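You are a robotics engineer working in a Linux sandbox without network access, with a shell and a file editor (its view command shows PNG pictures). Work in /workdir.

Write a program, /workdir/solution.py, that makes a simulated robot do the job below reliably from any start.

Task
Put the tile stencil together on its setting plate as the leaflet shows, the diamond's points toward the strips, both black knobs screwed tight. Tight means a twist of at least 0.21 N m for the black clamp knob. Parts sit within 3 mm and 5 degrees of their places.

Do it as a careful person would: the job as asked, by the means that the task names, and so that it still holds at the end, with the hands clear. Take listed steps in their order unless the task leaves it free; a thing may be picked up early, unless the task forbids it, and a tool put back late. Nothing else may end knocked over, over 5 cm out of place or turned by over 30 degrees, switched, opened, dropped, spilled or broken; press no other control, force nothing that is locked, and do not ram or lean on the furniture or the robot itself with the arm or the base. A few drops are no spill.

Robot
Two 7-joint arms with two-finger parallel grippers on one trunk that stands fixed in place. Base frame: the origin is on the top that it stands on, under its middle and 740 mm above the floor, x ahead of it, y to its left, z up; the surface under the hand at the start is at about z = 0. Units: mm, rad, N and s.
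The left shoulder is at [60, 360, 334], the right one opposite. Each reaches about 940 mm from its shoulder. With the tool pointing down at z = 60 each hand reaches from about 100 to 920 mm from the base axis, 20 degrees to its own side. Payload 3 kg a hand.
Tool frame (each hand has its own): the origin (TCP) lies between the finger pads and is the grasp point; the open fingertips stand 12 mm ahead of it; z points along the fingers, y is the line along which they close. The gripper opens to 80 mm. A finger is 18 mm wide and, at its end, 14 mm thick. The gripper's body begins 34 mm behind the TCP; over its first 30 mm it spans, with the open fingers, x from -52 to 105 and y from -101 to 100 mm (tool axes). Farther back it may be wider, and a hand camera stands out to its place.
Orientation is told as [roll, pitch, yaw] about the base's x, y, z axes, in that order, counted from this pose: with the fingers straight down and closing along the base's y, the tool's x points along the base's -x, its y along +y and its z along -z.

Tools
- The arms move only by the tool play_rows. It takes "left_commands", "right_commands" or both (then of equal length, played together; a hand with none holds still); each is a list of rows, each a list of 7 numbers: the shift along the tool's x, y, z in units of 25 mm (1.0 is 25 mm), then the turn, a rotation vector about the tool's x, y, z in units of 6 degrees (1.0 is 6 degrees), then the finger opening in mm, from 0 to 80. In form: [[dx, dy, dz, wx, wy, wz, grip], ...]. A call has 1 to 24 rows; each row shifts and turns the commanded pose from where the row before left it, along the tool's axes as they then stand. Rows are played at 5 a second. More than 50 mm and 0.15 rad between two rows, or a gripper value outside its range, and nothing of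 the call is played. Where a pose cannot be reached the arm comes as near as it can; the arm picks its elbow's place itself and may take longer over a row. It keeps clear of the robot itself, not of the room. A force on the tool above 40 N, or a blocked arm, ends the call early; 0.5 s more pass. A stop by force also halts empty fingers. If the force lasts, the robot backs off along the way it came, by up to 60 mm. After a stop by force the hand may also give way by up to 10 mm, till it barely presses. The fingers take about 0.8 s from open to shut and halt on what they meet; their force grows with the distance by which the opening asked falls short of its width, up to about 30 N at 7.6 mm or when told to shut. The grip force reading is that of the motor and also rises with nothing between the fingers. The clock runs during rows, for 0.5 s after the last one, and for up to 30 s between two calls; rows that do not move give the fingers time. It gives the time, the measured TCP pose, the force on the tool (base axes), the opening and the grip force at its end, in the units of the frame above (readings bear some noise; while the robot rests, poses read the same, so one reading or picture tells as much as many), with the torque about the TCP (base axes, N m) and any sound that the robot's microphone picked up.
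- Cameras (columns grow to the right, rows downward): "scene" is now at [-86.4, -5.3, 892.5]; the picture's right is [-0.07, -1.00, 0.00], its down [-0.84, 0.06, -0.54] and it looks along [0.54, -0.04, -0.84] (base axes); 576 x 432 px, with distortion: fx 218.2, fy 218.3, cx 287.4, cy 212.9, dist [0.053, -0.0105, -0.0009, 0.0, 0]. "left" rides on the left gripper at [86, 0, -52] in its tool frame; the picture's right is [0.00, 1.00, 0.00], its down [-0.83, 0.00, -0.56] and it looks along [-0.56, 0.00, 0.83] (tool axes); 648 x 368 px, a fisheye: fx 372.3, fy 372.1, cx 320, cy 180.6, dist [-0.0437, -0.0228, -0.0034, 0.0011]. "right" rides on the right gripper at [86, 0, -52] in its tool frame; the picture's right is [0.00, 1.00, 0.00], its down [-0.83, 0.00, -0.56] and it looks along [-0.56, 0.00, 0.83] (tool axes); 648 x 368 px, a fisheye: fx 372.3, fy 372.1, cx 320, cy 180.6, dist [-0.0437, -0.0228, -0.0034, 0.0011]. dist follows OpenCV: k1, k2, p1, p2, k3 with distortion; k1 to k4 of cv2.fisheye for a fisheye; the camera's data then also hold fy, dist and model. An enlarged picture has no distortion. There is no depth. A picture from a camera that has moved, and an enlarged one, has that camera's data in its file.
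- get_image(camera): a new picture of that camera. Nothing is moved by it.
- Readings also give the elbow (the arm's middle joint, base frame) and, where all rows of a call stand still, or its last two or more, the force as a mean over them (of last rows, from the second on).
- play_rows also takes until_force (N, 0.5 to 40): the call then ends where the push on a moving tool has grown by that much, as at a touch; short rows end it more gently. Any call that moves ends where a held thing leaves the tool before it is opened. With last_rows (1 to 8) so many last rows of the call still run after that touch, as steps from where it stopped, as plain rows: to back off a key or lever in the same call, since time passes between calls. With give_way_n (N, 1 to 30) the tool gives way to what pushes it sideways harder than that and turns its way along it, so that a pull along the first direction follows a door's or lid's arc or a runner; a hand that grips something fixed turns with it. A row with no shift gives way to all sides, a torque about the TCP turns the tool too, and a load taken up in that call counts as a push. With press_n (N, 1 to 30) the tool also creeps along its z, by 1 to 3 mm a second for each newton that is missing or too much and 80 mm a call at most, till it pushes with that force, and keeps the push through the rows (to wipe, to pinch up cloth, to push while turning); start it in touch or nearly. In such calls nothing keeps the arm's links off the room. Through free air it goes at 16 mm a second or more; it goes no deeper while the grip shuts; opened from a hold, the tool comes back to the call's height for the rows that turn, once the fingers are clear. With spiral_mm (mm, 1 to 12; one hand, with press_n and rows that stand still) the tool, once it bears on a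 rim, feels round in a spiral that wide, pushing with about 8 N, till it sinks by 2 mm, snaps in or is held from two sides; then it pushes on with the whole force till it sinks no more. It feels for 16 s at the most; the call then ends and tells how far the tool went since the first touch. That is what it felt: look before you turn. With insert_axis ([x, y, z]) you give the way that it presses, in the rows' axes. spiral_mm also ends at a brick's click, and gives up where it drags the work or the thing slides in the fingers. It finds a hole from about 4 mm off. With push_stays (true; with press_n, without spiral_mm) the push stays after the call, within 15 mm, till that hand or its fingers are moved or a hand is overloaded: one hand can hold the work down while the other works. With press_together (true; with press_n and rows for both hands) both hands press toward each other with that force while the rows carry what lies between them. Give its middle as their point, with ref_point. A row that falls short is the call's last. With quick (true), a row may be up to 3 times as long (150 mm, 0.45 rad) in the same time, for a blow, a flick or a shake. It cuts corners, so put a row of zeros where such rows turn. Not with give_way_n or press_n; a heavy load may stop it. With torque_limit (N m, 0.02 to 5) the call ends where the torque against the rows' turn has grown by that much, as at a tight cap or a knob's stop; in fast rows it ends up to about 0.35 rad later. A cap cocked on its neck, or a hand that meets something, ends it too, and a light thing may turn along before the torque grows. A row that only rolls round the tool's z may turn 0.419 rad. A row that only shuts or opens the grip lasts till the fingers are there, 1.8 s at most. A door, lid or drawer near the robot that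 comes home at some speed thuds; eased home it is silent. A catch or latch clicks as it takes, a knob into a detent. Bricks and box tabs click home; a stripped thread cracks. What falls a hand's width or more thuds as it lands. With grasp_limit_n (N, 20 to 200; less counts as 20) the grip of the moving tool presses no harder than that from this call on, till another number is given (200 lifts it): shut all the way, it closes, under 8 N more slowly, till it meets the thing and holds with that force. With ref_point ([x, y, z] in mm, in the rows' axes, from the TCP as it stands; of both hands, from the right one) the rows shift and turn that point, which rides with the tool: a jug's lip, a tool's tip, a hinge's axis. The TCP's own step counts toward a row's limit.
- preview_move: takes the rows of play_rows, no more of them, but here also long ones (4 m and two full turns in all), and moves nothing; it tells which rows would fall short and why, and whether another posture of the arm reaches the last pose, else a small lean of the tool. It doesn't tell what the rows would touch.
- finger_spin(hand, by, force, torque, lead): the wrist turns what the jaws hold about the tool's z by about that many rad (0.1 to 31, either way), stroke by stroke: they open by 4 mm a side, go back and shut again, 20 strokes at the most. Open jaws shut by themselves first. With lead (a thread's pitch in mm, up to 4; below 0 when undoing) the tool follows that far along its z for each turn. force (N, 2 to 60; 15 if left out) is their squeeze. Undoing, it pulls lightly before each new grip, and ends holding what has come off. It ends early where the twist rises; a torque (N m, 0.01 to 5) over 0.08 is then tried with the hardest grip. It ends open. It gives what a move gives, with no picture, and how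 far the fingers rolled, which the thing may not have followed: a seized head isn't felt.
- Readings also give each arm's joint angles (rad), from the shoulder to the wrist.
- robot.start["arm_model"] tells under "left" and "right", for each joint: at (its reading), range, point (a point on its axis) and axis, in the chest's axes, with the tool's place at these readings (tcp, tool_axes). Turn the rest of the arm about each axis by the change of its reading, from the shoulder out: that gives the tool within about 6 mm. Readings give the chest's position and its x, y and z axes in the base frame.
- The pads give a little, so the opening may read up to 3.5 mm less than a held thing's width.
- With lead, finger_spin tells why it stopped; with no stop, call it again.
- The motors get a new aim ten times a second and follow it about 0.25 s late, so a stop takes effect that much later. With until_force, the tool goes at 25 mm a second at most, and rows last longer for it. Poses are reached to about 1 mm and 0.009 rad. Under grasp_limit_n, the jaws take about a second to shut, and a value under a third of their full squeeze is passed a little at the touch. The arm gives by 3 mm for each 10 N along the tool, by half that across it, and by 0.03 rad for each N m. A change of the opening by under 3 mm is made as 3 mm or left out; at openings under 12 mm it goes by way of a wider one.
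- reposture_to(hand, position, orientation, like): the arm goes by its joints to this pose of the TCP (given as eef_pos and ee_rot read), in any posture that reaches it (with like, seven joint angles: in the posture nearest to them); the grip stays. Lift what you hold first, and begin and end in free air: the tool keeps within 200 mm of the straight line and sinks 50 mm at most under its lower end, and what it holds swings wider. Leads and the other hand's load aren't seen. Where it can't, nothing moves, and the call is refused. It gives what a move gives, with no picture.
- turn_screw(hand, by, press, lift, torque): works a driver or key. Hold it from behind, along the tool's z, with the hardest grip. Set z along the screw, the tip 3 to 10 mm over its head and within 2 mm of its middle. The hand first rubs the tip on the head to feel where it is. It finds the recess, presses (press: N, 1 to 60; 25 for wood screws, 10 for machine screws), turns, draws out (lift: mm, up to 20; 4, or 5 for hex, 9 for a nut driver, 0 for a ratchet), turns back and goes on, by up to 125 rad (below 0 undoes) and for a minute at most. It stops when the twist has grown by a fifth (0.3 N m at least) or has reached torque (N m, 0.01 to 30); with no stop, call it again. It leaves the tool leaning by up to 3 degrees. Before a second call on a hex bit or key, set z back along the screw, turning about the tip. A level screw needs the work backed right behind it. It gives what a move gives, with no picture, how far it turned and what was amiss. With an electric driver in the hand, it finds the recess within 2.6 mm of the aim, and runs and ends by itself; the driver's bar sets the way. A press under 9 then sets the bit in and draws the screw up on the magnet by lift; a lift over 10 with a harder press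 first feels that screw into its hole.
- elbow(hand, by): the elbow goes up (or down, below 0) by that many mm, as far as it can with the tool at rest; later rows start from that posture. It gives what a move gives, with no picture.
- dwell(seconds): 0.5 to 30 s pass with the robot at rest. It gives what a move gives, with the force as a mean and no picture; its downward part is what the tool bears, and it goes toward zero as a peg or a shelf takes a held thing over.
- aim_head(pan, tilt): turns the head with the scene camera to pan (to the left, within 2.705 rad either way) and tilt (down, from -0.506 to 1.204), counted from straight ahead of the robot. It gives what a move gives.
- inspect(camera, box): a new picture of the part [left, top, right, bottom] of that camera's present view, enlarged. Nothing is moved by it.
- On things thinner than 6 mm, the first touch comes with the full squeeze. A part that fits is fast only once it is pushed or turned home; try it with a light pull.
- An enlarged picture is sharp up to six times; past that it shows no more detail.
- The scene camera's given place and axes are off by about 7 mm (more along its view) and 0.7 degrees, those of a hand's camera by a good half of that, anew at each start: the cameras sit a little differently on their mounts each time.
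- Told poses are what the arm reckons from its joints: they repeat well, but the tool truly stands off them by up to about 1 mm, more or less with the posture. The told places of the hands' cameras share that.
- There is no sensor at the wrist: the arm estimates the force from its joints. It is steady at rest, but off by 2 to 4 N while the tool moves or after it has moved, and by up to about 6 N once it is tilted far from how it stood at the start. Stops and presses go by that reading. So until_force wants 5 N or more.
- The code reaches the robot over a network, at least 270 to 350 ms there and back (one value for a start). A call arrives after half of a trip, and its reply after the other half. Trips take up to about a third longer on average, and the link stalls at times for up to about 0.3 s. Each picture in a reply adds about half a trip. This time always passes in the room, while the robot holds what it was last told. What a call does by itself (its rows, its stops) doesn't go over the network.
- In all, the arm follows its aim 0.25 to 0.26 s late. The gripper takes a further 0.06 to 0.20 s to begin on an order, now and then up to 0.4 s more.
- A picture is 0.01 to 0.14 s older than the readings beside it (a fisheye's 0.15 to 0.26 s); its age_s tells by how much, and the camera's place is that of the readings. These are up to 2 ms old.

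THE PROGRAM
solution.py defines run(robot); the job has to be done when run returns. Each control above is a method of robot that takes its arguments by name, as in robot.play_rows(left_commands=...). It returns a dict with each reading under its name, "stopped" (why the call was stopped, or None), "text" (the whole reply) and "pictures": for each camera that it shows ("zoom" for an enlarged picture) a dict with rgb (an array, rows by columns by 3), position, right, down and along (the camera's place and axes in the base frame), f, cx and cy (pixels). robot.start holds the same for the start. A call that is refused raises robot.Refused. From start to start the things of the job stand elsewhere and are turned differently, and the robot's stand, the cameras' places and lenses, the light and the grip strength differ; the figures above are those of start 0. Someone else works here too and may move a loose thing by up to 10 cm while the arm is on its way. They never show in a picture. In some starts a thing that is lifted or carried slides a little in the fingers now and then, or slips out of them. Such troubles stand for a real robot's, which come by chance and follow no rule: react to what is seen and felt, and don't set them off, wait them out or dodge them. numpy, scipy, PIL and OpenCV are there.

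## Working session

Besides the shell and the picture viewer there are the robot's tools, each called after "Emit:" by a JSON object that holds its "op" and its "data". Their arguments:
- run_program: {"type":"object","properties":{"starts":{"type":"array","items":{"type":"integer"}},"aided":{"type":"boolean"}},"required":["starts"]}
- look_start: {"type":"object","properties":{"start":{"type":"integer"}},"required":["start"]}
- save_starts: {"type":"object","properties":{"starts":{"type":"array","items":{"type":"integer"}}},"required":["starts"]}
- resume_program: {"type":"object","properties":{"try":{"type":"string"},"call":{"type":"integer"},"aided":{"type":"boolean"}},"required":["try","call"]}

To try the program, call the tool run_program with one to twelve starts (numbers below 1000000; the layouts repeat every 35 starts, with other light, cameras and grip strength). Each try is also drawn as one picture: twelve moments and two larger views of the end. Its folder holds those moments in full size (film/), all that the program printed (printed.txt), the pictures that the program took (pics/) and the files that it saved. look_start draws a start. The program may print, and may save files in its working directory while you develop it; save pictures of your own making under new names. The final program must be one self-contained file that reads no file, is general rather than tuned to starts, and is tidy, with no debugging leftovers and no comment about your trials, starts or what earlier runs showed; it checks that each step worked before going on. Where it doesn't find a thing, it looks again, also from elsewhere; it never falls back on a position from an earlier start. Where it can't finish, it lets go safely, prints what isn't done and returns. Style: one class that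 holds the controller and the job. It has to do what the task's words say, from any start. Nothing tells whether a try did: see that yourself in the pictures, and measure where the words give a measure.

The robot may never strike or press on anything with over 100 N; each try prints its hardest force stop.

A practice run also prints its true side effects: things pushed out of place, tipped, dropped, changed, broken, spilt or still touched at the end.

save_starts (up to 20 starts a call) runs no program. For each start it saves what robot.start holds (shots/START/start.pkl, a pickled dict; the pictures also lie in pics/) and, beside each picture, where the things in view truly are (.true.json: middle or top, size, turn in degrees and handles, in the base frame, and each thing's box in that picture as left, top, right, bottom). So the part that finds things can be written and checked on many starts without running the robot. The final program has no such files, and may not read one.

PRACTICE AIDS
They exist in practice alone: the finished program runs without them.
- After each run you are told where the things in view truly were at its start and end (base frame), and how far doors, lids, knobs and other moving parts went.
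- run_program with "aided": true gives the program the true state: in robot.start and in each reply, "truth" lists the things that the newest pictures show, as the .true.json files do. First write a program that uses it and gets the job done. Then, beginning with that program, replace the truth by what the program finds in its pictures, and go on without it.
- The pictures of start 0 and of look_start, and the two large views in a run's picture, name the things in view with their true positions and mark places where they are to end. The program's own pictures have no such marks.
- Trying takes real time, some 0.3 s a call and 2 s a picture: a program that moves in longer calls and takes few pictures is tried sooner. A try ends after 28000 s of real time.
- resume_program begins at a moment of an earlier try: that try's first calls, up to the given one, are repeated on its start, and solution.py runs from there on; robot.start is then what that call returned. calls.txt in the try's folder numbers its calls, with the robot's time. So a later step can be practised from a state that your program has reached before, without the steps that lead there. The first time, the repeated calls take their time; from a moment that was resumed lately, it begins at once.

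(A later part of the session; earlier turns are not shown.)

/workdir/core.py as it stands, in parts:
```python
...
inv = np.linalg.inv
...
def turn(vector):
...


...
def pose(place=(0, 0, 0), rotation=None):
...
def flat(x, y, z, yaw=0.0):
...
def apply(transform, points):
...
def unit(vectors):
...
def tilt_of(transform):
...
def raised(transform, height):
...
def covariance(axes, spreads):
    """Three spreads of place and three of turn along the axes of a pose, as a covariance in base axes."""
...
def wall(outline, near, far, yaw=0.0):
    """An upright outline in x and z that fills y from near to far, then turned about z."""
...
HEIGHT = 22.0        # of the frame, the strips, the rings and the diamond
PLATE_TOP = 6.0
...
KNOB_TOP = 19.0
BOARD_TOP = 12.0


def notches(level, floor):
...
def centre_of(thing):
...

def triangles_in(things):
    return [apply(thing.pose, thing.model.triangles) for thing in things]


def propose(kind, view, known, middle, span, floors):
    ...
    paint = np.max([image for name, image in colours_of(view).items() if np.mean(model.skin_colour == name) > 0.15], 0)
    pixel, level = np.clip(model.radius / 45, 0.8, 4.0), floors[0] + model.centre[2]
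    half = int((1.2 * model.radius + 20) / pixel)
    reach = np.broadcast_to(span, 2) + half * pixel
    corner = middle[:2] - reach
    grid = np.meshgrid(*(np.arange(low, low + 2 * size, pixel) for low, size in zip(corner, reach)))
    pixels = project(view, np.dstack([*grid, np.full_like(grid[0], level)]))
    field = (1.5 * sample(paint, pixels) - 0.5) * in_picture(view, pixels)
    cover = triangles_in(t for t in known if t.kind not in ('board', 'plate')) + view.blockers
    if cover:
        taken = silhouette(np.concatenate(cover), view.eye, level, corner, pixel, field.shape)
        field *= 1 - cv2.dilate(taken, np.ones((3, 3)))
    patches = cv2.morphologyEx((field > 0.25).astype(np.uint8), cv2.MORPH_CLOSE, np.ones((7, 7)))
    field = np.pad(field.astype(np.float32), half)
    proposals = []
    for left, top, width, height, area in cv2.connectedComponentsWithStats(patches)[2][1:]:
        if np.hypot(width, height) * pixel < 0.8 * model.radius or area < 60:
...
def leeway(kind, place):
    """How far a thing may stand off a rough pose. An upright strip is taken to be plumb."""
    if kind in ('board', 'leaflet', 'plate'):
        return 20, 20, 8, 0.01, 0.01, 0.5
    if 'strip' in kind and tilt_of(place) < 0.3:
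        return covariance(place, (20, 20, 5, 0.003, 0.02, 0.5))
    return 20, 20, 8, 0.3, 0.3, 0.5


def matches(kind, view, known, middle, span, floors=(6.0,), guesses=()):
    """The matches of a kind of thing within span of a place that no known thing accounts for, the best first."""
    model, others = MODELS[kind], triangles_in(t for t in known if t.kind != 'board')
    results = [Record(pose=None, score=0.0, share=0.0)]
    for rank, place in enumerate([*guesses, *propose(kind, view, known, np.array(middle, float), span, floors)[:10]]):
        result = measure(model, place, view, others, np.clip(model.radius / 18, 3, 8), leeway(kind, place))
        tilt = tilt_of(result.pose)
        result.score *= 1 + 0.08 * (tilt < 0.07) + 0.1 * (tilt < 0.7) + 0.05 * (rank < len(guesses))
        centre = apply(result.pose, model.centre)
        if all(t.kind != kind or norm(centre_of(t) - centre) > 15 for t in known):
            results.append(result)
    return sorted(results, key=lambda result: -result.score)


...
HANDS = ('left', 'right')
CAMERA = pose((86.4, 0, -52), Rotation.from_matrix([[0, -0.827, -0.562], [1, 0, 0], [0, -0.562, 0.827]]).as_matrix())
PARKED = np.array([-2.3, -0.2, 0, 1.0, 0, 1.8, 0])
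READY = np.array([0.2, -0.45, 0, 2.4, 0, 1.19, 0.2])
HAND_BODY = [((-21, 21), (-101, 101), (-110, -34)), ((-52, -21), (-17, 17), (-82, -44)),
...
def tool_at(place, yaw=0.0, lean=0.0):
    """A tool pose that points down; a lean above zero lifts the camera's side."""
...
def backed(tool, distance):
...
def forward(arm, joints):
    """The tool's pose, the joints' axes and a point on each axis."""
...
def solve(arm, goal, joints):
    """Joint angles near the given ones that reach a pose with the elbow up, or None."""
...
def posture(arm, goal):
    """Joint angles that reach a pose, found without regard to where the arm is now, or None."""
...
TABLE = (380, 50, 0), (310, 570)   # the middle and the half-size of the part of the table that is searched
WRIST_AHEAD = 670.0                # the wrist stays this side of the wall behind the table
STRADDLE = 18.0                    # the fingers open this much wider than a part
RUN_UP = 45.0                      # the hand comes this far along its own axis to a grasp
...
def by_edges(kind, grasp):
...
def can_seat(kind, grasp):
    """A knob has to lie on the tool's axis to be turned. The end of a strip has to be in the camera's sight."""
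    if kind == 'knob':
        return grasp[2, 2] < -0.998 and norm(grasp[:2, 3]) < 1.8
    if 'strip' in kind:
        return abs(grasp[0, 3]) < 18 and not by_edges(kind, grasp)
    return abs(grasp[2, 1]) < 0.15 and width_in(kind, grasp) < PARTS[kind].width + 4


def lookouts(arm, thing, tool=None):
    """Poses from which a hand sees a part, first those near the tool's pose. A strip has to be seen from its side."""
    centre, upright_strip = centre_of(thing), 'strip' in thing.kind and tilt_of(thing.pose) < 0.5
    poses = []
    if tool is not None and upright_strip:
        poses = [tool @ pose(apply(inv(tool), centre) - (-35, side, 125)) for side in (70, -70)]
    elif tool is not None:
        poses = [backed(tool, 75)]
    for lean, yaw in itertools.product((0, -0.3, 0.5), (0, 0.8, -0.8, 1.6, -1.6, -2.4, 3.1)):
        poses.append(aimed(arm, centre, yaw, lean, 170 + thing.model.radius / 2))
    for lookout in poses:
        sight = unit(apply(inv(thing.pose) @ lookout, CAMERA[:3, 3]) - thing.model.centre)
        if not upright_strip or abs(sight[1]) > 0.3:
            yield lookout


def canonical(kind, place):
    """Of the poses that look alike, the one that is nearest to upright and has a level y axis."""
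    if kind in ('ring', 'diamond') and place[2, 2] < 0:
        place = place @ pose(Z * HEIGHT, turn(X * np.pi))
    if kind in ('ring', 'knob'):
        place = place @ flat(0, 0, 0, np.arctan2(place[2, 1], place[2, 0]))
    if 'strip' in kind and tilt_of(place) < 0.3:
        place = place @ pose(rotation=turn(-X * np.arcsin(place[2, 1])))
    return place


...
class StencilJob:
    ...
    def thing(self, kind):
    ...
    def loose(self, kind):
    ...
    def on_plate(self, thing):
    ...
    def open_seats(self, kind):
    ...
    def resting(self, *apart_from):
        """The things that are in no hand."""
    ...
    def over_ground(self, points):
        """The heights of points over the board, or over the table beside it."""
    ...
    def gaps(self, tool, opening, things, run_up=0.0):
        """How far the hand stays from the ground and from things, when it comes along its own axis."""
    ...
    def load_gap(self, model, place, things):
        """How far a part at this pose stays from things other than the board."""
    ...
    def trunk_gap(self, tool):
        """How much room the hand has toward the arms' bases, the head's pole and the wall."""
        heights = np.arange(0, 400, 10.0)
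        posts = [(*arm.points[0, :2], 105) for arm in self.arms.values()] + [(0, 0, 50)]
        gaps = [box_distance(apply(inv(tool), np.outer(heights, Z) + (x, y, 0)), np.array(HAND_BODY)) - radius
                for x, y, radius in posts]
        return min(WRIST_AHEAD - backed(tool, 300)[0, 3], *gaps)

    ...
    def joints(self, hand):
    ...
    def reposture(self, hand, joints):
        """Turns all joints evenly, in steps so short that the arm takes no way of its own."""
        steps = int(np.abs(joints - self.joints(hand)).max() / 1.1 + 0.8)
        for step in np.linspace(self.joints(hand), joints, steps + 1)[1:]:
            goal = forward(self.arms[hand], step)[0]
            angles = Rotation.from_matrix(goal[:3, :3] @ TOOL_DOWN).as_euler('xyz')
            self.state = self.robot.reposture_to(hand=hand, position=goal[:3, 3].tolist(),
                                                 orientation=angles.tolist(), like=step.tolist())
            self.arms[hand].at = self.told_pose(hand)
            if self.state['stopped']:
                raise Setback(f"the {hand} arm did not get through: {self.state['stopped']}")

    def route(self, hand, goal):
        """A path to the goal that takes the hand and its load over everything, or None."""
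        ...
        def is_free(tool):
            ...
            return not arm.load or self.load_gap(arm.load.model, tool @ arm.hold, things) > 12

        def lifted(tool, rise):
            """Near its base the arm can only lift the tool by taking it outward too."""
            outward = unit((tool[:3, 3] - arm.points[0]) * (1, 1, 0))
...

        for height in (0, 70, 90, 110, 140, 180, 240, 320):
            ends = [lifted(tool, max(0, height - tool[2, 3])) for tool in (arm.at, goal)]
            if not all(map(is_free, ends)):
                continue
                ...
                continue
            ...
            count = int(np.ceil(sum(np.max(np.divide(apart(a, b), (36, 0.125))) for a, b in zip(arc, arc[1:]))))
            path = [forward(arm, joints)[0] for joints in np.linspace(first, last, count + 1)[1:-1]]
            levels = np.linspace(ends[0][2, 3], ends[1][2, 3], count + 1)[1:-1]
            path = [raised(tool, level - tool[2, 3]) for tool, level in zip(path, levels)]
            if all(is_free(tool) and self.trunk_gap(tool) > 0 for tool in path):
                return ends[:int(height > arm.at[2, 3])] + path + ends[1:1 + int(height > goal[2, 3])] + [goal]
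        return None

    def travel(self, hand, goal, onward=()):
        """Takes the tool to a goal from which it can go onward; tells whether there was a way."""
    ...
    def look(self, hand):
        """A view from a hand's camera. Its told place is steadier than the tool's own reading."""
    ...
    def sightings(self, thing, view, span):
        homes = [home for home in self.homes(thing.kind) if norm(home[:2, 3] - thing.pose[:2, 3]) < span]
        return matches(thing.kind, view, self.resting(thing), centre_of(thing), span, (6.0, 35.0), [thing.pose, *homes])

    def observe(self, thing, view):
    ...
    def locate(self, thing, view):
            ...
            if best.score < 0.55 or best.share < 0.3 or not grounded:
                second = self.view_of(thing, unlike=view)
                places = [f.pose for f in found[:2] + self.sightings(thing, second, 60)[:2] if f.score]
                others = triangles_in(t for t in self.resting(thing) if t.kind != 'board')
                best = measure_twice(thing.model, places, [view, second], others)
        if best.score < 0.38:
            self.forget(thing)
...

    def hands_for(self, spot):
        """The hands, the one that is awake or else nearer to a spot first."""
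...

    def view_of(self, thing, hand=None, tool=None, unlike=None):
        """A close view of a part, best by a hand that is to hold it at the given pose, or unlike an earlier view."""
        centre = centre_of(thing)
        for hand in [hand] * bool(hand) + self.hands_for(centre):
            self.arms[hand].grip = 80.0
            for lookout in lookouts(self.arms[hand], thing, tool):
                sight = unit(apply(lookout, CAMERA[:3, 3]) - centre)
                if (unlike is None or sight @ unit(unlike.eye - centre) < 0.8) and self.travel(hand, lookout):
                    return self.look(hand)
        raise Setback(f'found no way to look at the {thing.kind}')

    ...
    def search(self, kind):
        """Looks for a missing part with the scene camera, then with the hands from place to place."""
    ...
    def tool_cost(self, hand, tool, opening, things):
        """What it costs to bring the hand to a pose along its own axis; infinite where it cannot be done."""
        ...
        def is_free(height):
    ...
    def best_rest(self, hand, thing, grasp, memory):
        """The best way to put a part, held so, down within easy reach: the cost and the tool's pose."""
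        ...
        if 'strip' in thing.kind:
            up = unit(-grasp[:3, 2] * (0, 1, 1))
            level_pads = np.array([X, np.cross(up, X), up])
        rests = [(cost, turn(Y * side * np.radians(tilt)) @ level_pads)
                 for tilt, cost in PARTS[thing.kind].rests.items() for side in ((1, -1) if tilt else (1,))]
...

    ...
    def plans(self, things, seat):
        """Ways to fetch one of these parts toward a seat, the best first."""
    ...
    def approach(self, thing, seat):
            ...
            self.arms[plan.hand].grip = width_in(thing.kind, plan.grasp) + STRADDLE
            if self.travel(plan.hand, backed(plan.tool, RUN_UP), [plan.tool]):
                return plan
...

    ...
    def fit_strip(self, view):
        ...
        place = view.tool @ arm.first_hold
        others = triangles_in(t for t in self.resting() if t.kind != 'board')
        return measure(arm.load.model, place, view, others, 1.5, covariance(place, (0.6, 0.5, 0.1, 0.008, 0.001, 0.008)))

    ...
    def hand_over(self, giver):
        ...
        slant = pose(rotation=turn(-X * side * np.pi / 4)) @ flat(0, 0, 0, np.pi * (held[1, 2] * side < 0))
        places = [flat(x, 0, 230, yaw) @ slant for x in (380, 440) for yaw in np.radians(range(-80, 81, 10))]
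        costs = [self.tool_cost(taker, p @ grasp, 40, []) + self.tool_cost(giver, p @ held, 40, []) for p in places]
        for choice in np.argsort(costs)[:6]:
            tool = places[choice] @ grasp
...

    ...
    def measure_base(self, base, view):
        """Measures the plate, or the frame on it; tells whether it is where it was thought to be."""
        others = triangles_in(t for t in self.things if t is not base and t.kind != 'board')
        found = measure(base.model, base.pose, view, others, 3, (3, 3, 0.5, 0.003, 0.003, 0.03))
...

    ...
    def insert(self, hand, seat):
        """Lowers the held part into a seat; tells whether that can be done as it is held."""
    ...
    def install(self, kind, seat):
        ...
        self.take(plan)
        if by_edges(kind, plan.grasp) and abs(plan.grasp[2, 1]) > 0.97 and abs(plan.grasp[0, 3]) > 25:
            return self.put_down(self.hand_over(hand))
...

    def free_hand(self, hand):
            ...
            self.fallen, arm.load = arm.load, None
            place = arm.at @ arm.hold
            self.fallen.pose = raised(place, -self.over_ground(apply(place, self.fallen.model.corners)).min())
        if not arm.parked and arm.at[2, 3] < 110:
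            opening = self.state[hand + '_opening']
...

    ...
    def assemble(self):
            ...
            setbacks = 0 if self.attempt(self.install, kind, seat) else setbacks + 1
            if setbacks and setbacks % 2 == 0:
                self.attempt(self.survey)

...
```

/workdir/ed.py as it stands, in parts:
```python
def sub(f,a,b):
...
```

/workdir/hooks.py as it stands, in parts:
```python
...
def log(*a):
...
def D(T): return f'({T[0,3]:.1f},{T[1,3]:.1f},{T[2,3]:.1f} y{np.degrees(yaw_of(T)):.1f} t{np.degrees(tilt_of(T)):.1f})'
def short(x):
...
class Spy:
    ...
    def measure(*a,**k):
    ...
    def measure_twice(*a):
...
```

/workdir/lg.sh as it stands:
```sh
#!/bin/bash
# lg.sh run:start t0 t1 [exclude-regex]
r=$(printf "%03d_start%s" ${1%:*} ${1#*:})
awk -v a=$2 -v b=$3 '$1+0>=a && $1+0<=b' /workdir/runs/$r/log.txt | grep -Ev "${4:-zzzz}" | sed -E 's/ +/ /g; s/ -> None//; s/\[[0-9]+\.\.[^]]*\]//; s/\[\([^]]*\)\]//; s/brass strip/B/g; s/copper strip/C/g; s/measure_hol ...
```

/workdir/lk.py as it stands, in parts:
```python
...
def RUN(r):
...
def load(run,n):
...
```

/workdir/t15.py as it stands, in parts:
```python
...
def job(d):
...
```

```bash
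cd /workdir; export OMP_NUM_THREADS=1 OPENBLAS_NUM_THREADS=1; cat > t19.py <<'E'
from t15 import *
import re
def cases(run):
    for l in open(f'runs/{RUN(run)}/log.txt'):
        m=re.search(r'^ *[\d.]+ +locate (brass strip|copper strip)\(([-\d.]+),([-\d.]+).* view(\d+)',l)
        if m: yield m.group(1),float(m.group(2)),float(m.group(3)),int(m.group(4))
for run in ('19:54','19:51','19:57','19:70'):
    out=[]
    for kind,x,y,n in cases(run):
        d=load(run,n);j=job(d);ths=j.loose(kind)
        if not ths: continue
        th=min(ths,key=lambda t:norm(t.pose[:2,3]-(x,y)))
        f=j.sightings(th,d.view,25)[0]
        if f.pose is None or tilt_of(f.pose)>0.5: continue
        others=triangles_in(t for t in j.resting(th) if t.kind!='board')
        s=[measure(th.model,p,d.view,others,4,covariance(p,(20,20,5,.003,.02,.5))).score for p in (f.pose,f.pose@pose(Z*HEIGHT,turn(X*np.pi)))]
        out.append(f'{n}{kind[0]} {s[0]:.2f}/{s[1]:.2f}')
    print(run,' | '.join(out))
E
timeout 500 python3 t19.py; W=130 ./ev.sh 19:70 | uniq -f1 | tail -22;  W=130 ./ev.sh 19:55 | uniq -f1
```

```text
19:54 29b 0.69/0.56 | 32b 0.54/0.54 | 33b 0.51/0.44 | 41b 0.76/0.65 | 52b 0.67/0.77 | 54b 0.49/0.67 | 55b 0.47/0.51 | 62b 0.55/0.74 | 80b 0.52/0.70 | 83b 0.48/0.61 | 92b 0.54/0.66 | 94b 0.53/0.68 | 96b 0.55/0.58 | 98b 0.51/0.65 | 100b 0.54/0.62 | 102b 0.51/0.63
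19:51 22b 0.66/0.55 | 25b 0.47/0.45 | 26b 0.55/0.50 | 30b 0.64/0.51 | 37b 0.64/0.53 | 40b 0.55/0.38 | 41b 0.64/0.57 | 49c 0.73/0.55 | 58c 0.65/0.47
19:57 20b 0.62/0.51 | 27b 0.70/0.60 | 28b 0.62/0.50 | 31b 0.58/0.47 | 32b 0.60/0.49 | 35b 0.50/0.45 | 43c 0.72/0.52 | 49c 0.70/0.52 | 51c 0.41/0.33 | 53c 0.39/0.33 | 58c 0.75/0.56
19:70 22b 0.69/0.54 | 32b 0.68/0.58 | 34b 0.72/0.56 | 35b 0.70/0.59 | 41c 0.72/0.53 | 50c 0.74/0.54 | 53c 0.81/0.67 | 55c 0.75/0.54
1763 locate ('found no way to look at the knob')
1763 examine ('found no way to look at the knob')
1775 locate ('found no way to look at the knob')
1775 examine ('found no way to look at the knob')
1814 locate ('found no way to look at the knob')
1814 examine ('found no way to look at the knob')
1826 locate ('found no way to look at the knob')
1826 examine ('found no way to look at the knob')
1864 locate ('found no way to look at the knob')
1864 examine ('found no way to look at the knob')
1875 locate ('found no way to look at the knob')
1875 examine ('found no way to look at the knob')
1913 locate ('found no way to look at the knob')
1913 examine ('found no way to look at the knob')
1924 locate ('found no way to look at the knob')
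1924 examine ('found no way to look at the knob')
1963 locate ('found no way to look at the knob')
1963 examine ('found no way to look at the knob')
1973 locate ('found no way to look at the knob')
1973 examine ('found no way to look at the knob')
2012 locate ('found no way to look at the knob')
2012 examine ('found no way to look at the knob')
 272 ## PROVOKED slip B (346,440,209 y47 t6)
 277 put_down ('the left arm did not get through: the held thing left the tool')
 334 = hand_over -> right 
 443 # 226  row 6 (right hand): the held thing left the tool
 446 take ('the right arm did not get through: stopped in row 6 (right hand): the held thing left the tool
 495 ## PROVOKED slip C (356,403,87 y-90 t0)
 546 measure_twice score 0.52 (361,408,22 y90 t112)
 568 # 280  row 5 (left hand): the held thing left the tool
 571 put_down ('the left arm did not get through: stopped in row 5 (left hand): the held thing left the tool
 597 ## PROVOKED slip C (386,323,88 y68 t0)
 660 ## PROVOKED slip C (432,124,176 y89 t52)
 664 hand_over ('the right arm did not get through: the held thing left the tool')
 673 measure_twice score 0.67 (440,119,19 y89 t90)
 690 measure_twice score 0.74 (440,119,19 y89 t90)
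 740 = hand_over -> left 
 754 ## PROVOKED slip C (445,-13,202 y108 t38)
 758 put_down ('the left arm did not get through: the held thing left the tool')
 846 # 403  row 4 (right hand): the held thing left the tool
 848 hand_over ('the right arm did not get through: stopped in row 4 (right hand): the held thing left the tool
 858 measure_twice score 0.67 (438,-161,13 y-91 t90)
 907 = hand_over -> left 
 917 # 435  row 10 (left hand): the held thing left the tool
 919 put_down ('the left arm did not get through: stopped in row 10 (left hand): the held thing left the tool
1150 ## PROVOKED slip ring (160,-115,24 y57 t0)
1155 take ('the right arm did not get through: the held thing left the tool')
1199 # 587  row 7 (right hand): the held thing left the tool
1350 feel_round right (351,150,54 y-134 t178) -> -1.94 
1398 ## PROVOKED slip handle (466,343,64 y89 t0)
1423 ## PROVOKED slip handle (466,343,37 y90 t0)
1426 take ('the left arm did not get through: the held thing left the tool')
1478 ## PROVOKED slip handle (430,248,67 y166 t0)
1497 measure_twice score 0.57 (430,247,17 y166 t0)
1510 measure_twice score 0.59 (429,248,17 y-13 t0)
```

```bash
cd /workdir; W=130 ./ev.sh 19:70 0 1720 | uniq -f1 | tail -28;  W=200 ./lg.sh 19:55 235 277 "sightings|observe|install| mb |= examine|examine B|look" | cut -c1-170 | tail -14
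```

```text
1030 search handle
1073 measure_twice score 0.63 (402,85,39 y-51 t0)
1093 ## PROVOKED slip handle (401,97,87 y-86 t1)
1109 search handle
1143 measure_twice score 0.24 (391,71,19 y92 t18)
1143 locate ('the handle is not where it was')
1143 search handle
1188 measure_twice score 0.61 (401,97,40 y-87 t0)
1204 measure_twice score 0.60 (401,97,39 y-87 t0)
1221 ## PROVOKED slip handle (401,97,77 y-87 t0)
1224 take ('the left arm did not get through: the held thing left the tool')
1236 search handle
1269 measure_twice score 0.60 (401,97,39 y-87 t0)
1286 measure_twice score 0.59 (401,97,39 y-87 t0)
1557 locate ('found no way to look at the knob')
1557 examine ('found no way to look at the knob')
1568 locate ('found no way to look at the knob')
1568 examine ('found no way to look at the knob')
1610 locate ('found no way to look at the knob')
1610 examine ('found no way to look at the knob')
1621 locate ('found no way to look at the knob')
1621 examine ('found no way to look at the knob')
1664 locate ('found no way to look at the knob')
1664 examine ('found no way to look at the knob')
1675 locate ('found no way to look at the knob')
1675 examine ('found no way to look at the knob')
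1714 locate ('found no way to look at the knob')
1714 examine ('found no way to look at the knob')
 246.3 examine B 
 255.4 travel left (316.9,463.6,144.4 y-89.8 t142.9) -> True 
 255.4 locate B(247.1,416.0,12.5 y90.2 t0.4) view29
 255.4 = locate B(246.8,414.0,12.0 y90.0 t0.0) TRUE err 1.6 y-90 t0 
 255.4 approach B(246.8,414.0,12.0 y90.0 t0.0) 
 259.6 travel left (246.8,490.2,75.9 y-90.0 t150.0)  -> True 
 259.6 = approach -> plan[left B(246.8,414.0,12.0 y90.0 t0.0) tool(246.8,467.7,37.0 y-90.0 t150.0) grasp(53.8,0.0,25.0 y180.0 t150.0)] 
 259.6 take plan[left B(246.8,414.0,12.0 y90.0 t0.0) tool(246.8,467.7,37.0 y-90.0 t150.0) grasp(53.8,0.0,25.0 y180.0 t150.0)]
 263.4 feel left (246.8,467.7,37.0 y-90.0 t150.0) -> 1.09 at(246.8,467.7,37.0 y-90.0 t150.0) F[0.4, 0.4, 0.1] 
 265.4 set_grip left 0.00 -> 2.60 
 267.9 insert left 
 267.9 = insert -> False 
 267.9 put_down left
 272.7 ## PROVOKED slip B (346.3,440.2,209.5 y47.8 t6.3)
```

```bash
cd /workdir; W=200 ./lg.sh 19:70 1090 1190 "install| mb |= examine|examine B|travel|take_stock" | cut -c1-150 | sed -E 's/ q\[.*//' | head -40; export OMP_NUM_THREADS=1 OPENBLAS_NUM_THREADS=1; cat > t17.py <<'E'
from t15 import *
from hooks import D
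d=load('19:55',29);j=job(d);arm=j.arms['left'];arm.parked=False
th=min(j.loose('brass strip'),key=lambda t:t.pose[0,3]);tool=tool_at((246.8,467.7,37),-np.pi/2,0)
for p in itertools.islice(j.plans([th],j.open_seats('brass strip')[0]),1): print(short(p))
arm.load=th;arm.hold=inv(p.grasp);arm.at=backed(raised(p.tool,14),35);arm.grip=0;j.state['left_joint angles']=posture(arm,arm.at)
t=j.best_rest('left',th,p.grasp,{})[1];print(D(arm.at),D(t))
for s in j.route('left',raised(t,25)): print(D(s),end=' ')
E
python3 t17.py
```

```text
1090.7 look left -> view117 call 609
1090.7 mh view117 hold(-0.0,0.2,37.7 y-90.1 t179.0) world(402.5,85.3,89.4 y-51.0 t0.7) n1 met 0.62 col 0.88 sh 0.93 
1090.7 insert left 
1093.9 ## PROVOKED slip handle (401.0,97.2,87.4 y-86.8 t1.1)
1097.7 insert RAISED Setback('the left arm did not get through: the held thing left the tool')
1097.7 survey 
1109.5 search handle
1109.5 survey 
1131.8 look left -> view118 call 632
1131.8 examine handle 
1136.0 look left -> view119 call 635
1136.0 locate handle(420.6,72.9,16.9 y-89.4 t3.6) view119
1136.0 sightings handle(420.6,72.9,16.9 y-89.4 t3.6) view119 25 ->  score 0.39 (412.0,79.9,19.3 y-84.4 t17.5) sh0.60 
1136.0 sightings handle(420.6,72.9,16.9 y-89.4 t3.6) view119 130 ->  score 0.32 (410.7,60.8,25.5 y-87.5 t17.0) sh0.60 
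1143.6 look left -> view120 call 638
1143.6 sightings handle(410.7,60.8,25.5 y-87.5 t17.0) view120 60 ->  score 0.38 (390.2,68.8,15.0 y90.0 t18.6) sh0.59 
1143.6 measure_twice score 0.24 (391.8,71.4,19.5 y92.7 t18.3)
1143.6 locate RAISED Setback('the handle is not where it was')
1143.6 examine RAISED Setback('the handle is not where it was')
1143.6 search handle
1143.6 survey 
1178.1 look left -> view121 call 651
1178.1 examine handle 
1182.4 look left -> view122 call 654
1182.4 locate handle(420.7,72.7,16.4 y-89.3 t3.1) view122
1182.4 sightings handle(420.7,72.7,16.4 y-89.3 t3.1) view122 25 ->  score 0.44 (413.1,77.0,18.5 y-83.9 t19.0) sh0.57 
1182.4 sightings handle(420.7,72.7,16.4 y-89.3 t3.1) view122 130 ->  score 0.39 (412.7,76.9,18.9 y-83.7 t17.0) sh0.62 
1188.8 look left -> view123 call 657
1188.8 sightings handle(412.7,76.9,18.9 y-83.7 t17.0) view123 60 ->  score 0.77 (401.3,96.9,39.7 y-87.1 t0.3) sh0.72 
1188.8 measure_twice score 0.61 (401.1,97.5,40.1 y-87.1 t0.1)
1188.8 = locate handle(401.1,97.5,40.1 y-87.1 t0.1) TRUE err 1.0 y-87 t0 [7.2s]
plan[left brass strip(247.1,416.0,12.5 y90.2 t0.4) tool(247.1,417.3,34.9 y-89.8 t142.9) grasp(1.4,0.0,22.4 y180.0 t142.5)]
(247.0,438.3,76.8 y-89.8 t142.9) (383.4,-180.0,34.4 y90.1 t142.5)Traceback (most recent call last):
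  File "/workdir/t17.py", line 8, in <module>
    for s in j.route('left',raised(t,25)): print(D(s),end=' ')
             ~~~~~~~^^^^^^^^^^^^^^^^^^^^^
  File "/workdir/core.py", line 999, in route
    first, last = solve(arm, ends[0], self.joints(hand)), posture(arm, ends[1])
                  ~~~~~^^^^^^^^^^^^^^^^^^^^^^^^^^^^^^^^^
  File "/workdir/core.py", line 679, in solve
    tool, axes, points = forward(arm, joints)
                         ~~~~~~~^^^^^^^^^^^^^
  File "/workdir/core.py", line 667, in forward
    for axis, point, angle in zip(arm.axes, arm.points, joints - arm.zero):
                                                        ~~~~~~~^~~~~~~~~~
TypeError: unsupported operand type(s) for -: 'NoneType' and 'float'
```

```bash
cd /workdir; export OMP_NUM_THREADS=1 OPENBLAS_NUM_THREADS=1; cat > t17.py <<'E'
from t15 import *
from hooks import D
d=load('19:55',29);j=job(d);arm=j.arms['left'];arm.parked=False
th=min(j.loose('brass strip'),key=lambda t:t.pose[0,3]);th.pose=flat(246.8,414,12,np.pi/2)
for p in itertools.islice(j.plans([th],j.open_seats('brass strip')[0]),1): print(short(p))
arm.load=th;arm.hold=inv(p.grasp);arm.at=backed(raised(p.tool,14),35);arm.grip=0;j.state['left_joint angles']=np.array([-0.42,-0.07,-0.26,3.02,0.71,0.77,0.24])
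t=j.best_rest('left',th,p.grasp,{})[1];print(D(arm.at),D(t))
for s in j.route('left',raised(t,25)): print(D(s),end=' ')
print()
for h in (0,13,33,63,103):
  for sh in (0,.5,1):
    T=pose(h*(Z+sh*X))@arm.at;print(h,sh,posture(arm,T) is not None,solve(arm,T,j.joints('left')) is not None,np.round(j.gaps(T,0,j.resting())),round(j.load_gap(th.model,T@arm.hold,j.resting())),round(j.trunk_gap(T)))
E
python3 t17.py
```

```text
plan[left brass strip(246.8,414.0,12.0 y90.0 t0.0) tool(246.8,467.8,37.0 y-90.0 t150.0) grasp(53.8,0.0,25.0 y180.0 t150.0)]
(246.8,485.2,81.3 y-90.0 t150.0) (413.4,-202.3,37.0 y90.1 t150.0)Traceback (most recent call last):
  File "/workdir/t17.py", line 8, in <module>
    for s in j.route('left',raised(t,25)): print(D(s),end=' ')
             ~~~~~~~^^^^^^^^^^^^^^^^^^^^^
TypeError: 'NoneType' object is not iterable
```

```bash
cd /workdir; export OMP_NUM_THREADS=1 OPENBLAS_NUM_THREADS=1; sed -i 's/^for s in j.route.*/g=raised(t,25);print([short(x) for x in j.things if x.kind in ("frame","leaflet")])/' t17.py; cat >> t17.py <<'E'
for h in (70,90,110,140,180,240,320):
    T=raised(g,max(0,h-g[2,3]));A=pose(max(0,h-81)*(Z+.5*X))@arm.at;first,last=solve(arm,A,j.joints('left')),posture(arm,T)
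    print(h,first,last)
    if first is not None and last is not None:
        path=[forward(arm,q)[0] for q in np.linspace(first,last,12)];path=[raised(x,h-x[2,3]) for x in path]
        print('  ',[(int(x[0,3]),int(x[1,3]),int(min(j.gaps(x,0,j.resting()))),int(j.load_gap(th.model,x@arm.hold,j.resting())),int(j.trunk_gap(x))) for x in path])
E
python3 t17.py
```

```text
plan[left brass strip(246.8,414.0,12.0 y90.0 t0.0) tool(246.8,467.8,37.0 y-90.0 t150.0) grasp(53.8,0.0,25.0 y180.0 t150.0)]
(246.8,485.2,81.3 y-90.0 t150.0) (413.4,-202.3,37.0 y90.1 t150.0)
['leaflet(539.1,182.0,-1.3 y0.5 t0.8)', 'frame(351.2,149.9,18.4 y-90.2 t0.1)']

0 0 True True [16. 16.] 36 46
0 0.5 True True [16. 16.] 36 46
0 1 True True [16. 16.] 36 46
13 0 True True [16. 16.] 49 46
13 0.5 True True [16. 16.] 49 50
13 1 True True [16. 16.] 50 54
33 0 True True [16. 16.] 50 46
33 0.5 True True [16. 16.] 50 56
33 1 True True [16. 16.] 50 67
63 0 True False [16. 16.] 50 46
63 0.5 True True [16. 16.] 50 66
63 1 True True [16. 16.] 50 89
103 0 True True [16. 16.] 50 46
103 0.5 True True [16. 16.] 50 80
103 1 True True [16. 16.] 50 121
70 [-0.58 -0.09 -0.19  2.99  0.56  0.7   0.29] [ 1.1   1.   -0.03  1.16 -0.22  1.45 -0.42]
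   [(246, 485, 16, 25, 45), (308, 484, 16, 9, 110), (372, 466, 16, 7, 161), (431, 429, 16, 7, 141), (484, 375, 10, 16, 66), (525, 307, -3, 18, 12), (551, 227, -20, 2, -15), (560, 140, -25, 1, -15), (551, 49, -20, 4, 13), (522, -41, -19, 21, 70), (476, -126, 16, 50, 153), (413, -202, 16, 50, 161)]
90 [-0.58 -0.13 -0.19  2.99  0.53  0.73  0.33] [ 1.1   0.97 -0.03  1.17 -0.22  1.48 -0.42]
   [(251, 484, 16, 45, 48), (311, 484, 16, 29, 111), (373, 465, 16, 27, 162), (432, 428, 16, 24, 140), (484, 375, 16, 26, 66), (525, 307, 6, 28, 14), (551, 228, -14, 7, -13), (560, 141, -20, 3, -13), (551, 50, -20, 13, 15), (522, -40, -12, 41, 72), (476, -125, 16, 50, 153), (413, -201, 16, 50, 161)]
110 [-0.57 -0.21 -0.2   2.98  0.48  0.79  0.4 ] [ 1.1   0.93 -0.03  1.18 -0.22  1.5  -0.43]
   [(261, 484, 16, 50, 54), (319, 482, 16, 49, 116), (379, 464, 16, 46, 167), (436, 427, 16, 33, 136), (487, 375, 16, 38, 65), (527, 307, 14, 36, 14), (552, 228, -6, 14, -12), (562, 141, -16, 10, -11), (552, 50, -19, 21, 17), (524, -40, -5, 50, 73), (477, -125, 16, 50, 154), (413, -201, 16, 50, 161)]
140 [-0.57 -0.3  -0.18  2.96  0.43  0.89  0.5 ] [ 1.1   0.89 -0.03  1.17 -0.22  1.55 -0.43]
   [(276, 485, 16, 50, 64), (330, 480, 16, 50, 122), (387, 460, 16, 50, 175), (442, 423, 16, 50, 130), (490, 371, 16, 50, 62), (529, 304, 16, 48, 14), (554, 226, 5, 28, -10), (563, 139, -5, 23, -9), (553, 49, -7, 35, 19), (524, -40, 4, 50, 75), (477, -125, 16, 50, 155), (413, -201, 16, 50, 161)]
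180 [-0.53 -0.39 -0.19  2.9   0.38  1.01  0.61] [ 1.1   0.84 -0.03  1.15 -0.22  1.61 -0.45]
   [(296, 485, 16, 50, 78), (347, 477, 16, 50, 133), (400, 455, 16, 50, 186), (451, 417, 16, 50, 122), (497, 365, 16, 50, 58), (533, 298, 16, 50, 13), (556, 221, 16, 45, -8), (564, 135, 11, 41, -5), (553, 46, 6, 50, 24), (524, -42, 16, 50, 79), (477, -126, 16, 50, 158), (413, -201, 16, 50, 161)]
240 [-0.51 -0.47 -0.17  2.78  0.37  1.18  0.72] [ 1.1   0.8  -0.02  1.08 -0.22  1.73 -0.47]
   [(325, 485, 16, 50, 101), (373, 471, 16, 50, 150), (422, 443, 16, 50, 179), (468, 403, 16, 50, 107), (509, 348, 16, 50, 49), (541, 282, 16, 50, 9), (560, 206, 16, 50, -8), (565, 122, 16, 50, -2), (552, 36, 16, 50, 28), (522, -49, 16, 50, 83), (476, -130, 16, 50, 160), (413, -202, 16, 50, 161)]
320 [-0.5  -0.49 -0.12  2.58  0.38  1.36  0.84] [ 1.11  0.8  -0.03  0.87 -0.23  1.93 -0.52]
   [(366, 485, 16, 50, 134), (411, 462, 16, 50, 179), (455, 428, 16, 50, 147), (496, 383, 16, 50, 81), (531, 326, 16, 50, 30), (557, 259, 16, 50, -2), (571, 184, 16, 50, -14), (570, 103, 16, 50, -4), (554, 21, 16, 50, 29), (522, -59, 16, 50, 85), (475, -135, 16, 50, 162), (413, -201, 16, 50, 161)]
```

```bash
cd /workdir; cat > e1.py <<'E'
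from ed import sub
sub('50_hand.py','''PARKED = np.array([-2.3, -0.2, 0, 1.0, 0, 1.8, 0])
''','''PARKED = np.array([-2.35, -0.22, 0, 0.85, 0, 2.0, 0])
FOLDED = np.array([-0.9, -0.7, 0, 1.6, 0, 1.7, 0.1])   # on the way there, close over the arm's own base
''')
sub('50_hand.py','''WRIST_AHEAD = 670.0                # the wrist stays this side of the wall behind the table
''','''WRIST_ROOM = 670.0                 # the wrist stays this far from the walls' side of the table, ahead and aside
''')
sub('50_hand.py','''# the wrist stays this far from the walls' side of the table, ahead and aside''','''# the wrist goes no farther ahead or aside than this, for the walls''')
sub('60_ctrl.py','min(WRIST_AHEAD - backed(tool, 300)[0, 3], *gaps)','min(WRIST_ROOM - np.abs(backed(tool, 300)[:2, 3]).max(), *gaps)')
sub('60_ctrl.py',"the head's pole and the wall.","the head's pole and the walls.")
sub('60_ctrl.py','''        """Turns all joints evenly, in steps so short that the arm takes no way of its own."""
        steps = int(np.abs(joints - self.joints(hand)).max() / 1.1 + 0.8)
        for step in np.linspace(self.joints(hand), joints, steps + 1)[1:]:
            goal''','''        """Takes the arm to a posture by way of the folded one, in which it keeps off the walls."""
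        for step in (FOLDED, joints) if np.abs(joints - self.joints(hand)).max() > 0.5 else ():
            goal''')
sub('60_ctrl.py','''        for height in (0, 70, 90, 110, 140, 180, 240, 320):
            ends =''','''        for height in (0, 70, 90, 110, 140, 180, 240, 320):
            ends =''')
sub('60_ctrl.py','''            path = [forward(arm, joints)[0] for joints in np.linspace(first, last, count + 1)[1:-1]]
            levels = np.linspace(ends[0][2, 3], ends[1][2, 3], count + 1)[1:-1]
            path = [raised(tool, level - tool[2, 3]) for tool, level in zip(path, levels)]
            if all(is_free(tool) and self.trunk_gap(tool) > 0 for tool in path):
                return ends[:int(height > arm.at[2, 3])] + path + ends[1:1 + int(height > goal[2, 3])] + [goal]
''','''            arc = [forward(arm, joints)[0] for joints in np.linspace(first, last, count + 1)[1:-1]]
            chord = np.linspace(ends[0][:3, 3], ends[1][:3, 3], count + 1)[1:-1]
            for pull in (0, 0.5, 1):
                path = [pose((spot - tool[:3, 3]) * (pull, pull, 1)) @ tool for tool, spot in zip(arc, chord)]
                if all(is_free(tool) and self.trunk_gap(tool) > 0 for tool in path):
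                    if not pull or all(posture(arm, tool) is not None for tool in path):
                        return ends[:int(height > arm.at[2, 3])] + path + ends[1:1 + int(height > goal[2, 3])] + [goal]
''')
# strips upside down
sub('60_ctrl.py','''        return matches(thing.kind, view, self.resting(thing), centre_of(thing), span, (6.0, 35.0), [thing.pose, *homes])
''','''        known = self.resting(thing)
        found = matches(thing.kind, view, known, centre_of(thing), span, (6.0, 35.0), [thing.pose, *homes])
        if 'strip' in thing.kind and found[0].score:
            place = found[0].pose @ OVERTURNED
            turned = measure(thing.model, place, view, obstacles(known), 4, leeway(thing.kind, place))
            turned.score = 0.98 * found[0].score * turned.met / found[0].met
            found.insert(int(turned.score < found[0].score), turned)
        return found
''')
sub('20_models.py','''BOARD_TOP = 12.0
''','''BOARD_TOP = 12.0
OVERTURNED = pose(Z * HEIGHT, turn(X * np.pi))
''')
sub('50_hand.py','place @ pose(Z * HEIGHT, turn(X * np.pi))','place @ OVERTURNED')
sub('40_find.py',"""    if 'strip' in kind and tilt_of(place) < 0.3:""","""    if 'strip' in kind and abs(place[2, 2]) > 0.955:""")
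sub('50_hand.py',"""'strip' in thing.kind and tilt_of(thing.pose) < 0.5""","""'strip' in thing.kind and abs(thing.pose[2, 2]) > 0.88""")
sub('40_find.py','''def triangles_in(things):
    return [apply(thing.pose, thing.model.triangles) for thing in things]
''','''def obstacles(things):
    """The triangles of those things that can hide a part."""
    return [apply(thing.pose, thing.model.triangles) for thing in things if thing.kind != 'board']
''')
sub('40_find.py',"triangles_in(t for t in known if t.kind not in ('board', 'plate'))","obstacles(t for t in known if t.kind != 'plate')")
sub('40_find.py',"triangles_in(t for t in known if t.kind != 'board')","obstacles(known)")
sub('60_ctrl.py','''                second = self.view_of(thing, unlike=view)
                places = [f.pose for f in found[:2] + self.sightings(thing, second, 60)[:2] if f.score]
                others = triangles_in(t for t in self.resting(thing) if t.kind != 'board')
                best = measure_twice(thing.model, places, [view, second], others)
''','''                second = self.view_of(thing, earlier=view)
                places = [f.pose for f in found[:2] + self.sightings(thing, second, 60)[:2] if f.score]
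                best = measure_twice(thing.model, places, [view, second], obstacles(self.resting(thing)))
''')
sub('60_ctrl.py','def view_of(self, thing, hand=None, tool=None, unlike=None):','def view_of(self, thing, hand=None, tool=None, earlier=None):')
sub('60_ctrl.py','''        for hand in [hand] * bool(hand) + self.hands_for(centre):
            self.arms[hand].grip = 80.0
            for lookout in lookouts(self.arms[hand], thing, tool):
                sight = unit(apply(lookout, CAMERA[:3, 3]) - centre)
                if (unlike is None or sight @ unit(unlike.eye - centre) < 0.8) and self.travel(hand, lookout):
                    return self.look(hand)
''','''        hands = [hand] * bool(hand) + self.hands_for(centre)
        for likeness, hand in itertools.product((0.8, 0.93, 1.1) if earlier else (1.1,), hands):
            self.arms[hand].grip = 80.0
            for lookout in lookouts(self.arms[hand], thing, tool):
                sight = unit(apply(lookout, CAMERA[:3, 3]) - centre)
                if (not earlier or sight @ unit(earlier.eye - centre) < likeness) and self.travel(hand, lookout):
                    return self.look(hand)
''')
s=open('src/80_job.py').read()
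s=s.replace("triangles_in(t for t in self.resting() if t.kind != 'board')","obstacles(self.resting())").replace("triangles_in(t for t in self.resting(thing) if t.kind != 'board')","obstacles(self.resting(thing))").replace("triangles_in(t for t in self.things if t is not base and t.kind != 'board')","obstacles(t for t in self.things if t is not base)")
open('src/80_job.py','w').write(s)
sub('70_plan.py','''            up = unit(-grasp[:3, 2] * (0, 1, 1))
''','''            up = unit(-grasp[:3, 2] * (0, 1, 1))
            up = turn(X * 0.33 * (up[2] < -0.5)) @ up   # upside down, it is left leaning, so that it falls flat
''')
sub('50_hand.py',"""        return abs(grasp[0, 3]) < 18 and not by_edges(kind, grasp)""","""        return abs(grasp[0, 3]) < 18 and grasp[2, 2] < 0 and not by_edges(kind, grasp)""")
sub('80_job.py',"self.travel(plan.hand, backed(plan.tool, RUN_UP), [plan.tool]):","self.travel(plan.hand, backed(plan.tool, RUN_UP), [plan.tool, backed(raised(plan.tool, 20), 35)]):")
sub('80_job.py',"""        if by_edges(kind, plan.grasp) and abs(plan.grasp[2, 1]) > 0.97 and abs(plan.grasp[0, 3]) > 25:""","""        if 'strip' in kind and self.state[hand + '_opening'] > HEIGHT - 2 and abs(plan.grasp[0, 3]) > 25:""")
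sub('80_job.py','''        places = [flat(x, 0, 230, yaw) @ slant for x in (380, 440) for yaw in np.radians(range(-80, 81, 10))]
        costs = [self.tool_cost(taker, p @ grasp, 40, []) + self.tool_cost(giver, p @ held, 40, []) for p in places]
''','''        spots = itertools.product((370, 430), (0, -90), (130, 180, 230), np.radians(range(-75, 76, 15)))
        places, things = [flat(*spot) @ slant for spot in spots], self.resting()
        costs = [self.tool_cost(taker, p @ grasp, 40, things) + self.tool_cost(giver, p @ held, 40, things)
                 + (p[1, 3] + p[2, 3]) / 100 for p in places]
''')
sub('80_job.py','if setbacks and setbacks % 2 == 0:','if setbacks and setbacks % 2 == 0 and not self.fallen:')
sub('80_job.py','''            place = arm.at @ arm.hold
            self.fallen.pose = raised(place, -self.over_ground(apply(place, self.fallen.model.corners)).min())
''','''            self.fallen.pose = arm.at @ arm.hold
            floor = (PLATE_TOP + HEIGHT) * (self.on_plate(self.fallen) and self.fallen.kind != 'frame')
            height = self.over_ground(apply(self.fallen.pose, self.fallen.model.corners)).min()
            self.fallen.pose = raised(self.fallen.pose, floor - height)
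''')
E
python3 e1.py && ./build.sh && python3 -c "import core" && grep -n "triangles_in" core.py *.py | grep -v "^old\|^e1" | cut -c1-80; export OMP_NUM_THREADS=1 OPENBLAS_NUM_THREADS=1; cat > t17.py <<'E'
from t15 import *
from hooks import D
d=load('19:55',29);j=job(d);arm=j.arms['left'];arm.parked=False
th=min(j.loose('brass strip'),key=lambda t:t.pose[0,3]);th.pose=flat(246.8,414,12,np.pi/2)
for p in itertools.islice(j.plans([th],j.open_seats('brass strip')[0]),1): print(short(p))
arm.load=th;arm.hold=inv(p.grasp);arm.at=backed(raised(p.tool,14),35);arm.grip=0;j.state['left_joint angles']=np.array([-0.42,-0.07,-0.26,3.02,0.71,0.77,0.24])
t=j.best_rest('left',th,p.grasp,{})[1];print(D(arm.at),D(t))
for s in j.route('left',raised(t,25))[::4]: print(D(s),end=' ')
for giver in HANDS:
  for x,yaw,sy in ((55,0,1),(-55,0,1),(55,np.pi,1),(55,0,-1)):
    P=flat(400,0,13.5)@pose(rotation=turn(X*sy*np.pi/2));held=inv(P)@tool_at(apply(P,(x,0,11))+Z*11,yaw)
    taker, side = ('right', -1) if giver == 'left' else ('left', 1)
    grasp = tool_at((-55 * np.sign(held[0, 3]), 0, HEIGHT), np.pi * (held[0, 3] < 0))
    slant = pose(rotation=turn(-X * side * np.pi / 4)) @ flat(0, 0, 0, np.pi * (held[1, 2] * side < 0))
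    spots = itertools.product((370, 430), (0, -90), (130, 180, 230), np.radians(range(-75, 76, 15)));t0=time.time()
    places, things = [flat(*spot) @ slant for spot in spots], j.resting()
    costs = np.array([j.tool_cost(taker, p @ grasp, 40, things) + j.tool_cost(giver, p @ held, 40, things) + (p[1, 3] + p[2, 3]) / 100 for p in places])
    print('\n',giver,np.isfinite(costs).sum(),[(D(places[i]),round(costs[i],1)) for i in np.argsort(costs)[:2]],round(time.time()-t0,1),end='')
E
python3 t17.py
```

```text
t10.py:14:    others=triangles_in(x for x in d.T if x is not d.load and x.kind!=
t13.py:24:            d=load(run,n);place=d.view.tool@h;others=triangles_in(x fo
t15.py:14:    r=measure_twice(th.model,pl,[a.view,b.view],triangles_in(t for t i
t19.py:15:        others=triangles_in(t for t in j.resting(th) if t.kind!='board
plan[left brass strip(246.8,414.0,12.0 y90.0 t0.0) tool(246.8,467.8,37.0 y-90.0 t150.0) grasp(53.8,0.0,25.0 y180.0 t150.0)]
(246.8,485.2,81.3 y-90.0 t150.0) (413.4,-202.3,37.0 y90.1 t150.0)
(246.8,485.2,110.0 y-90.0 t150.0) (305.3,433.7,110.0 y-118.0 t151.5) (364.2,360.2,110.0 y-145.4 t152.8) (414.9,265.5,110.0 y-172.1 t153.7) (449.2,154.0,110.0 y162.0 t154.0) (461.5,32.9,110.0 y137.0 t153.4) (449.2,-88.9,110.0 y113.0 t152.0) (413.4,-202.3,110.0 y90.1 t150.0) 
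 left 64 [('(370.0,-90.0,130.0 y-75.0 t45.0)', np.float64(1.3)), ('(370.0,-90.0,130.0 y75.0 t45.0)', np.float64(1.4))] 0.7
 left 10 [('(370.0,-90.0,130.0 y-75.0 t45.0)', np.float64(1.7)), ('(370.0,0.0,130.0 y-75.0 t45.0)', np.float64(2.2))] 0.9
 left 36 [('(370.0,-90.0,130.0 y75.0 t45.0)', np.float64(1.4)), ('(370.0,-90.0,130.0 y60.0 t45.0)', np.float64(1.5))] 0.9
 left 0 [('(370.0,0.0,130.0 y105.0 t45.0)', np.float64(inf)), ('(370.0,0.0,130.0 y120.0 t45.0)', np.float64(inf))] 1.1
 right 2 [('(370.0,-90.0,130.0 y-105.0 t45.0)', np.float64(2.9)), ('(430.0,-90.0,130.0 y-105.0 t45.0)', np.float64(3.1))] 1.1
 right 14 [('(370.0,-90.0,130.0 y105.0 t45.0)', np.float64(1.8)), ('(370.0,0.0,130.0 y105.0 t45.0)', np.float64(2.2))] 0.9
 right 31 [('(370.0,-90.0,130.0 y-105.0 t45.0)', np.float64(1.4)), ('(370.0,-90.0,130.0 y-120.0 t45.0)', np.float64(1.5))] 0.8
 right 68 [('(370.0,-90.0,130.0 y-30.0 t45.0)', np.float64(1.3)), ('(370.0,-90.0,130.0 y-15.0 t45.0)', np.float64(1.4))] 0.7
```

```bash
cd /workdir; export OMP_NUM_THREADS=1 OPENBLAS_NUM_THREADS=1; cat > t20.py <<'E'
from t15 import *
from hooks import D
d=load('19:55',29);j=job(d);things=j.resting()
for giver in HANDS:
  for x,yaw,sy in itertools.product((55,-55),(0,np.pi),(1,-1)):
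    P=flat(400,0,13.5)@pose(rotation=turn(X*sy*np.pi/2));held=inv(P)@tool_at(apply(P,(x,0,11))+Z*11,yaw)
    taker, side = ('right', -1) if giver == 'left' else ('left', 1)
    grasp = tool_at((-55 * np.sign(held[0, 3]), 0, HEIGHT), np.pi * (held[0, 3] < 0))
    slant = pose(rotation=turn(-X * side * np.pi / 4)) @ flat(0, 0, 0, np.pi * (held[1, 2] * side < 0))
    out=[]
    for hand,g in ((giver,held),(taker,grasp)):
        out.append(''.join('#' if j.tool_cost(hand,flat(370,-60,140,a)@slant@g,40,things)<np.inf else '.' for a in np.radians(range(-120,121,15))))
    print(giver,x,round(yaw),sy,out,'cam',round(held[0,0]),round(grasp[0,0]))
E
python3 t20.py
```

```text
left 55 0 1 ['##########...####', '####...##########'] cam -1 -1
left 55 0 -1 ['##..........#####', '####...........##'] cam -1 -1
left 55 3 1 ['#...........#####', '####...##########'] cam 1 -1
left 55 3 -1 ['#########....####', '####...........##'] cam 1 -1
left -55 0 1 ['#########....####', '####...........##'] cam -1 1
left -55 0 -1 ['#...........#####', '####...##########'] cam -1 1
left -55 3 1 ['##..........#####', '####...........##'] cam 1 1
left -55 3 -1 ['##########...####', '####...##########'] cam 1 1
right 55 0 1 ['#####.........###', '#...........#####'] cam -1 -1
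right 55 0 -1 ['###...###########', '#########....####'] cam -1 -1
right 55 3 1 ['####...##########', '#...........#####'] cam 1 -1
right 55 3 -1 ['####...........##', '#########....####'] cam 1 -1
right -55 0 1 ['####...........##', '#########....####'] cam -1 1
right -55 0 -1 ['####...##########', '#...........#####'] cam -1 1
right -55 3 1 ['###...###########', '#########....####'] cam 1 1
right -55 3 -1 ['#####.........###', '#...........#####'] cam 1 1
```

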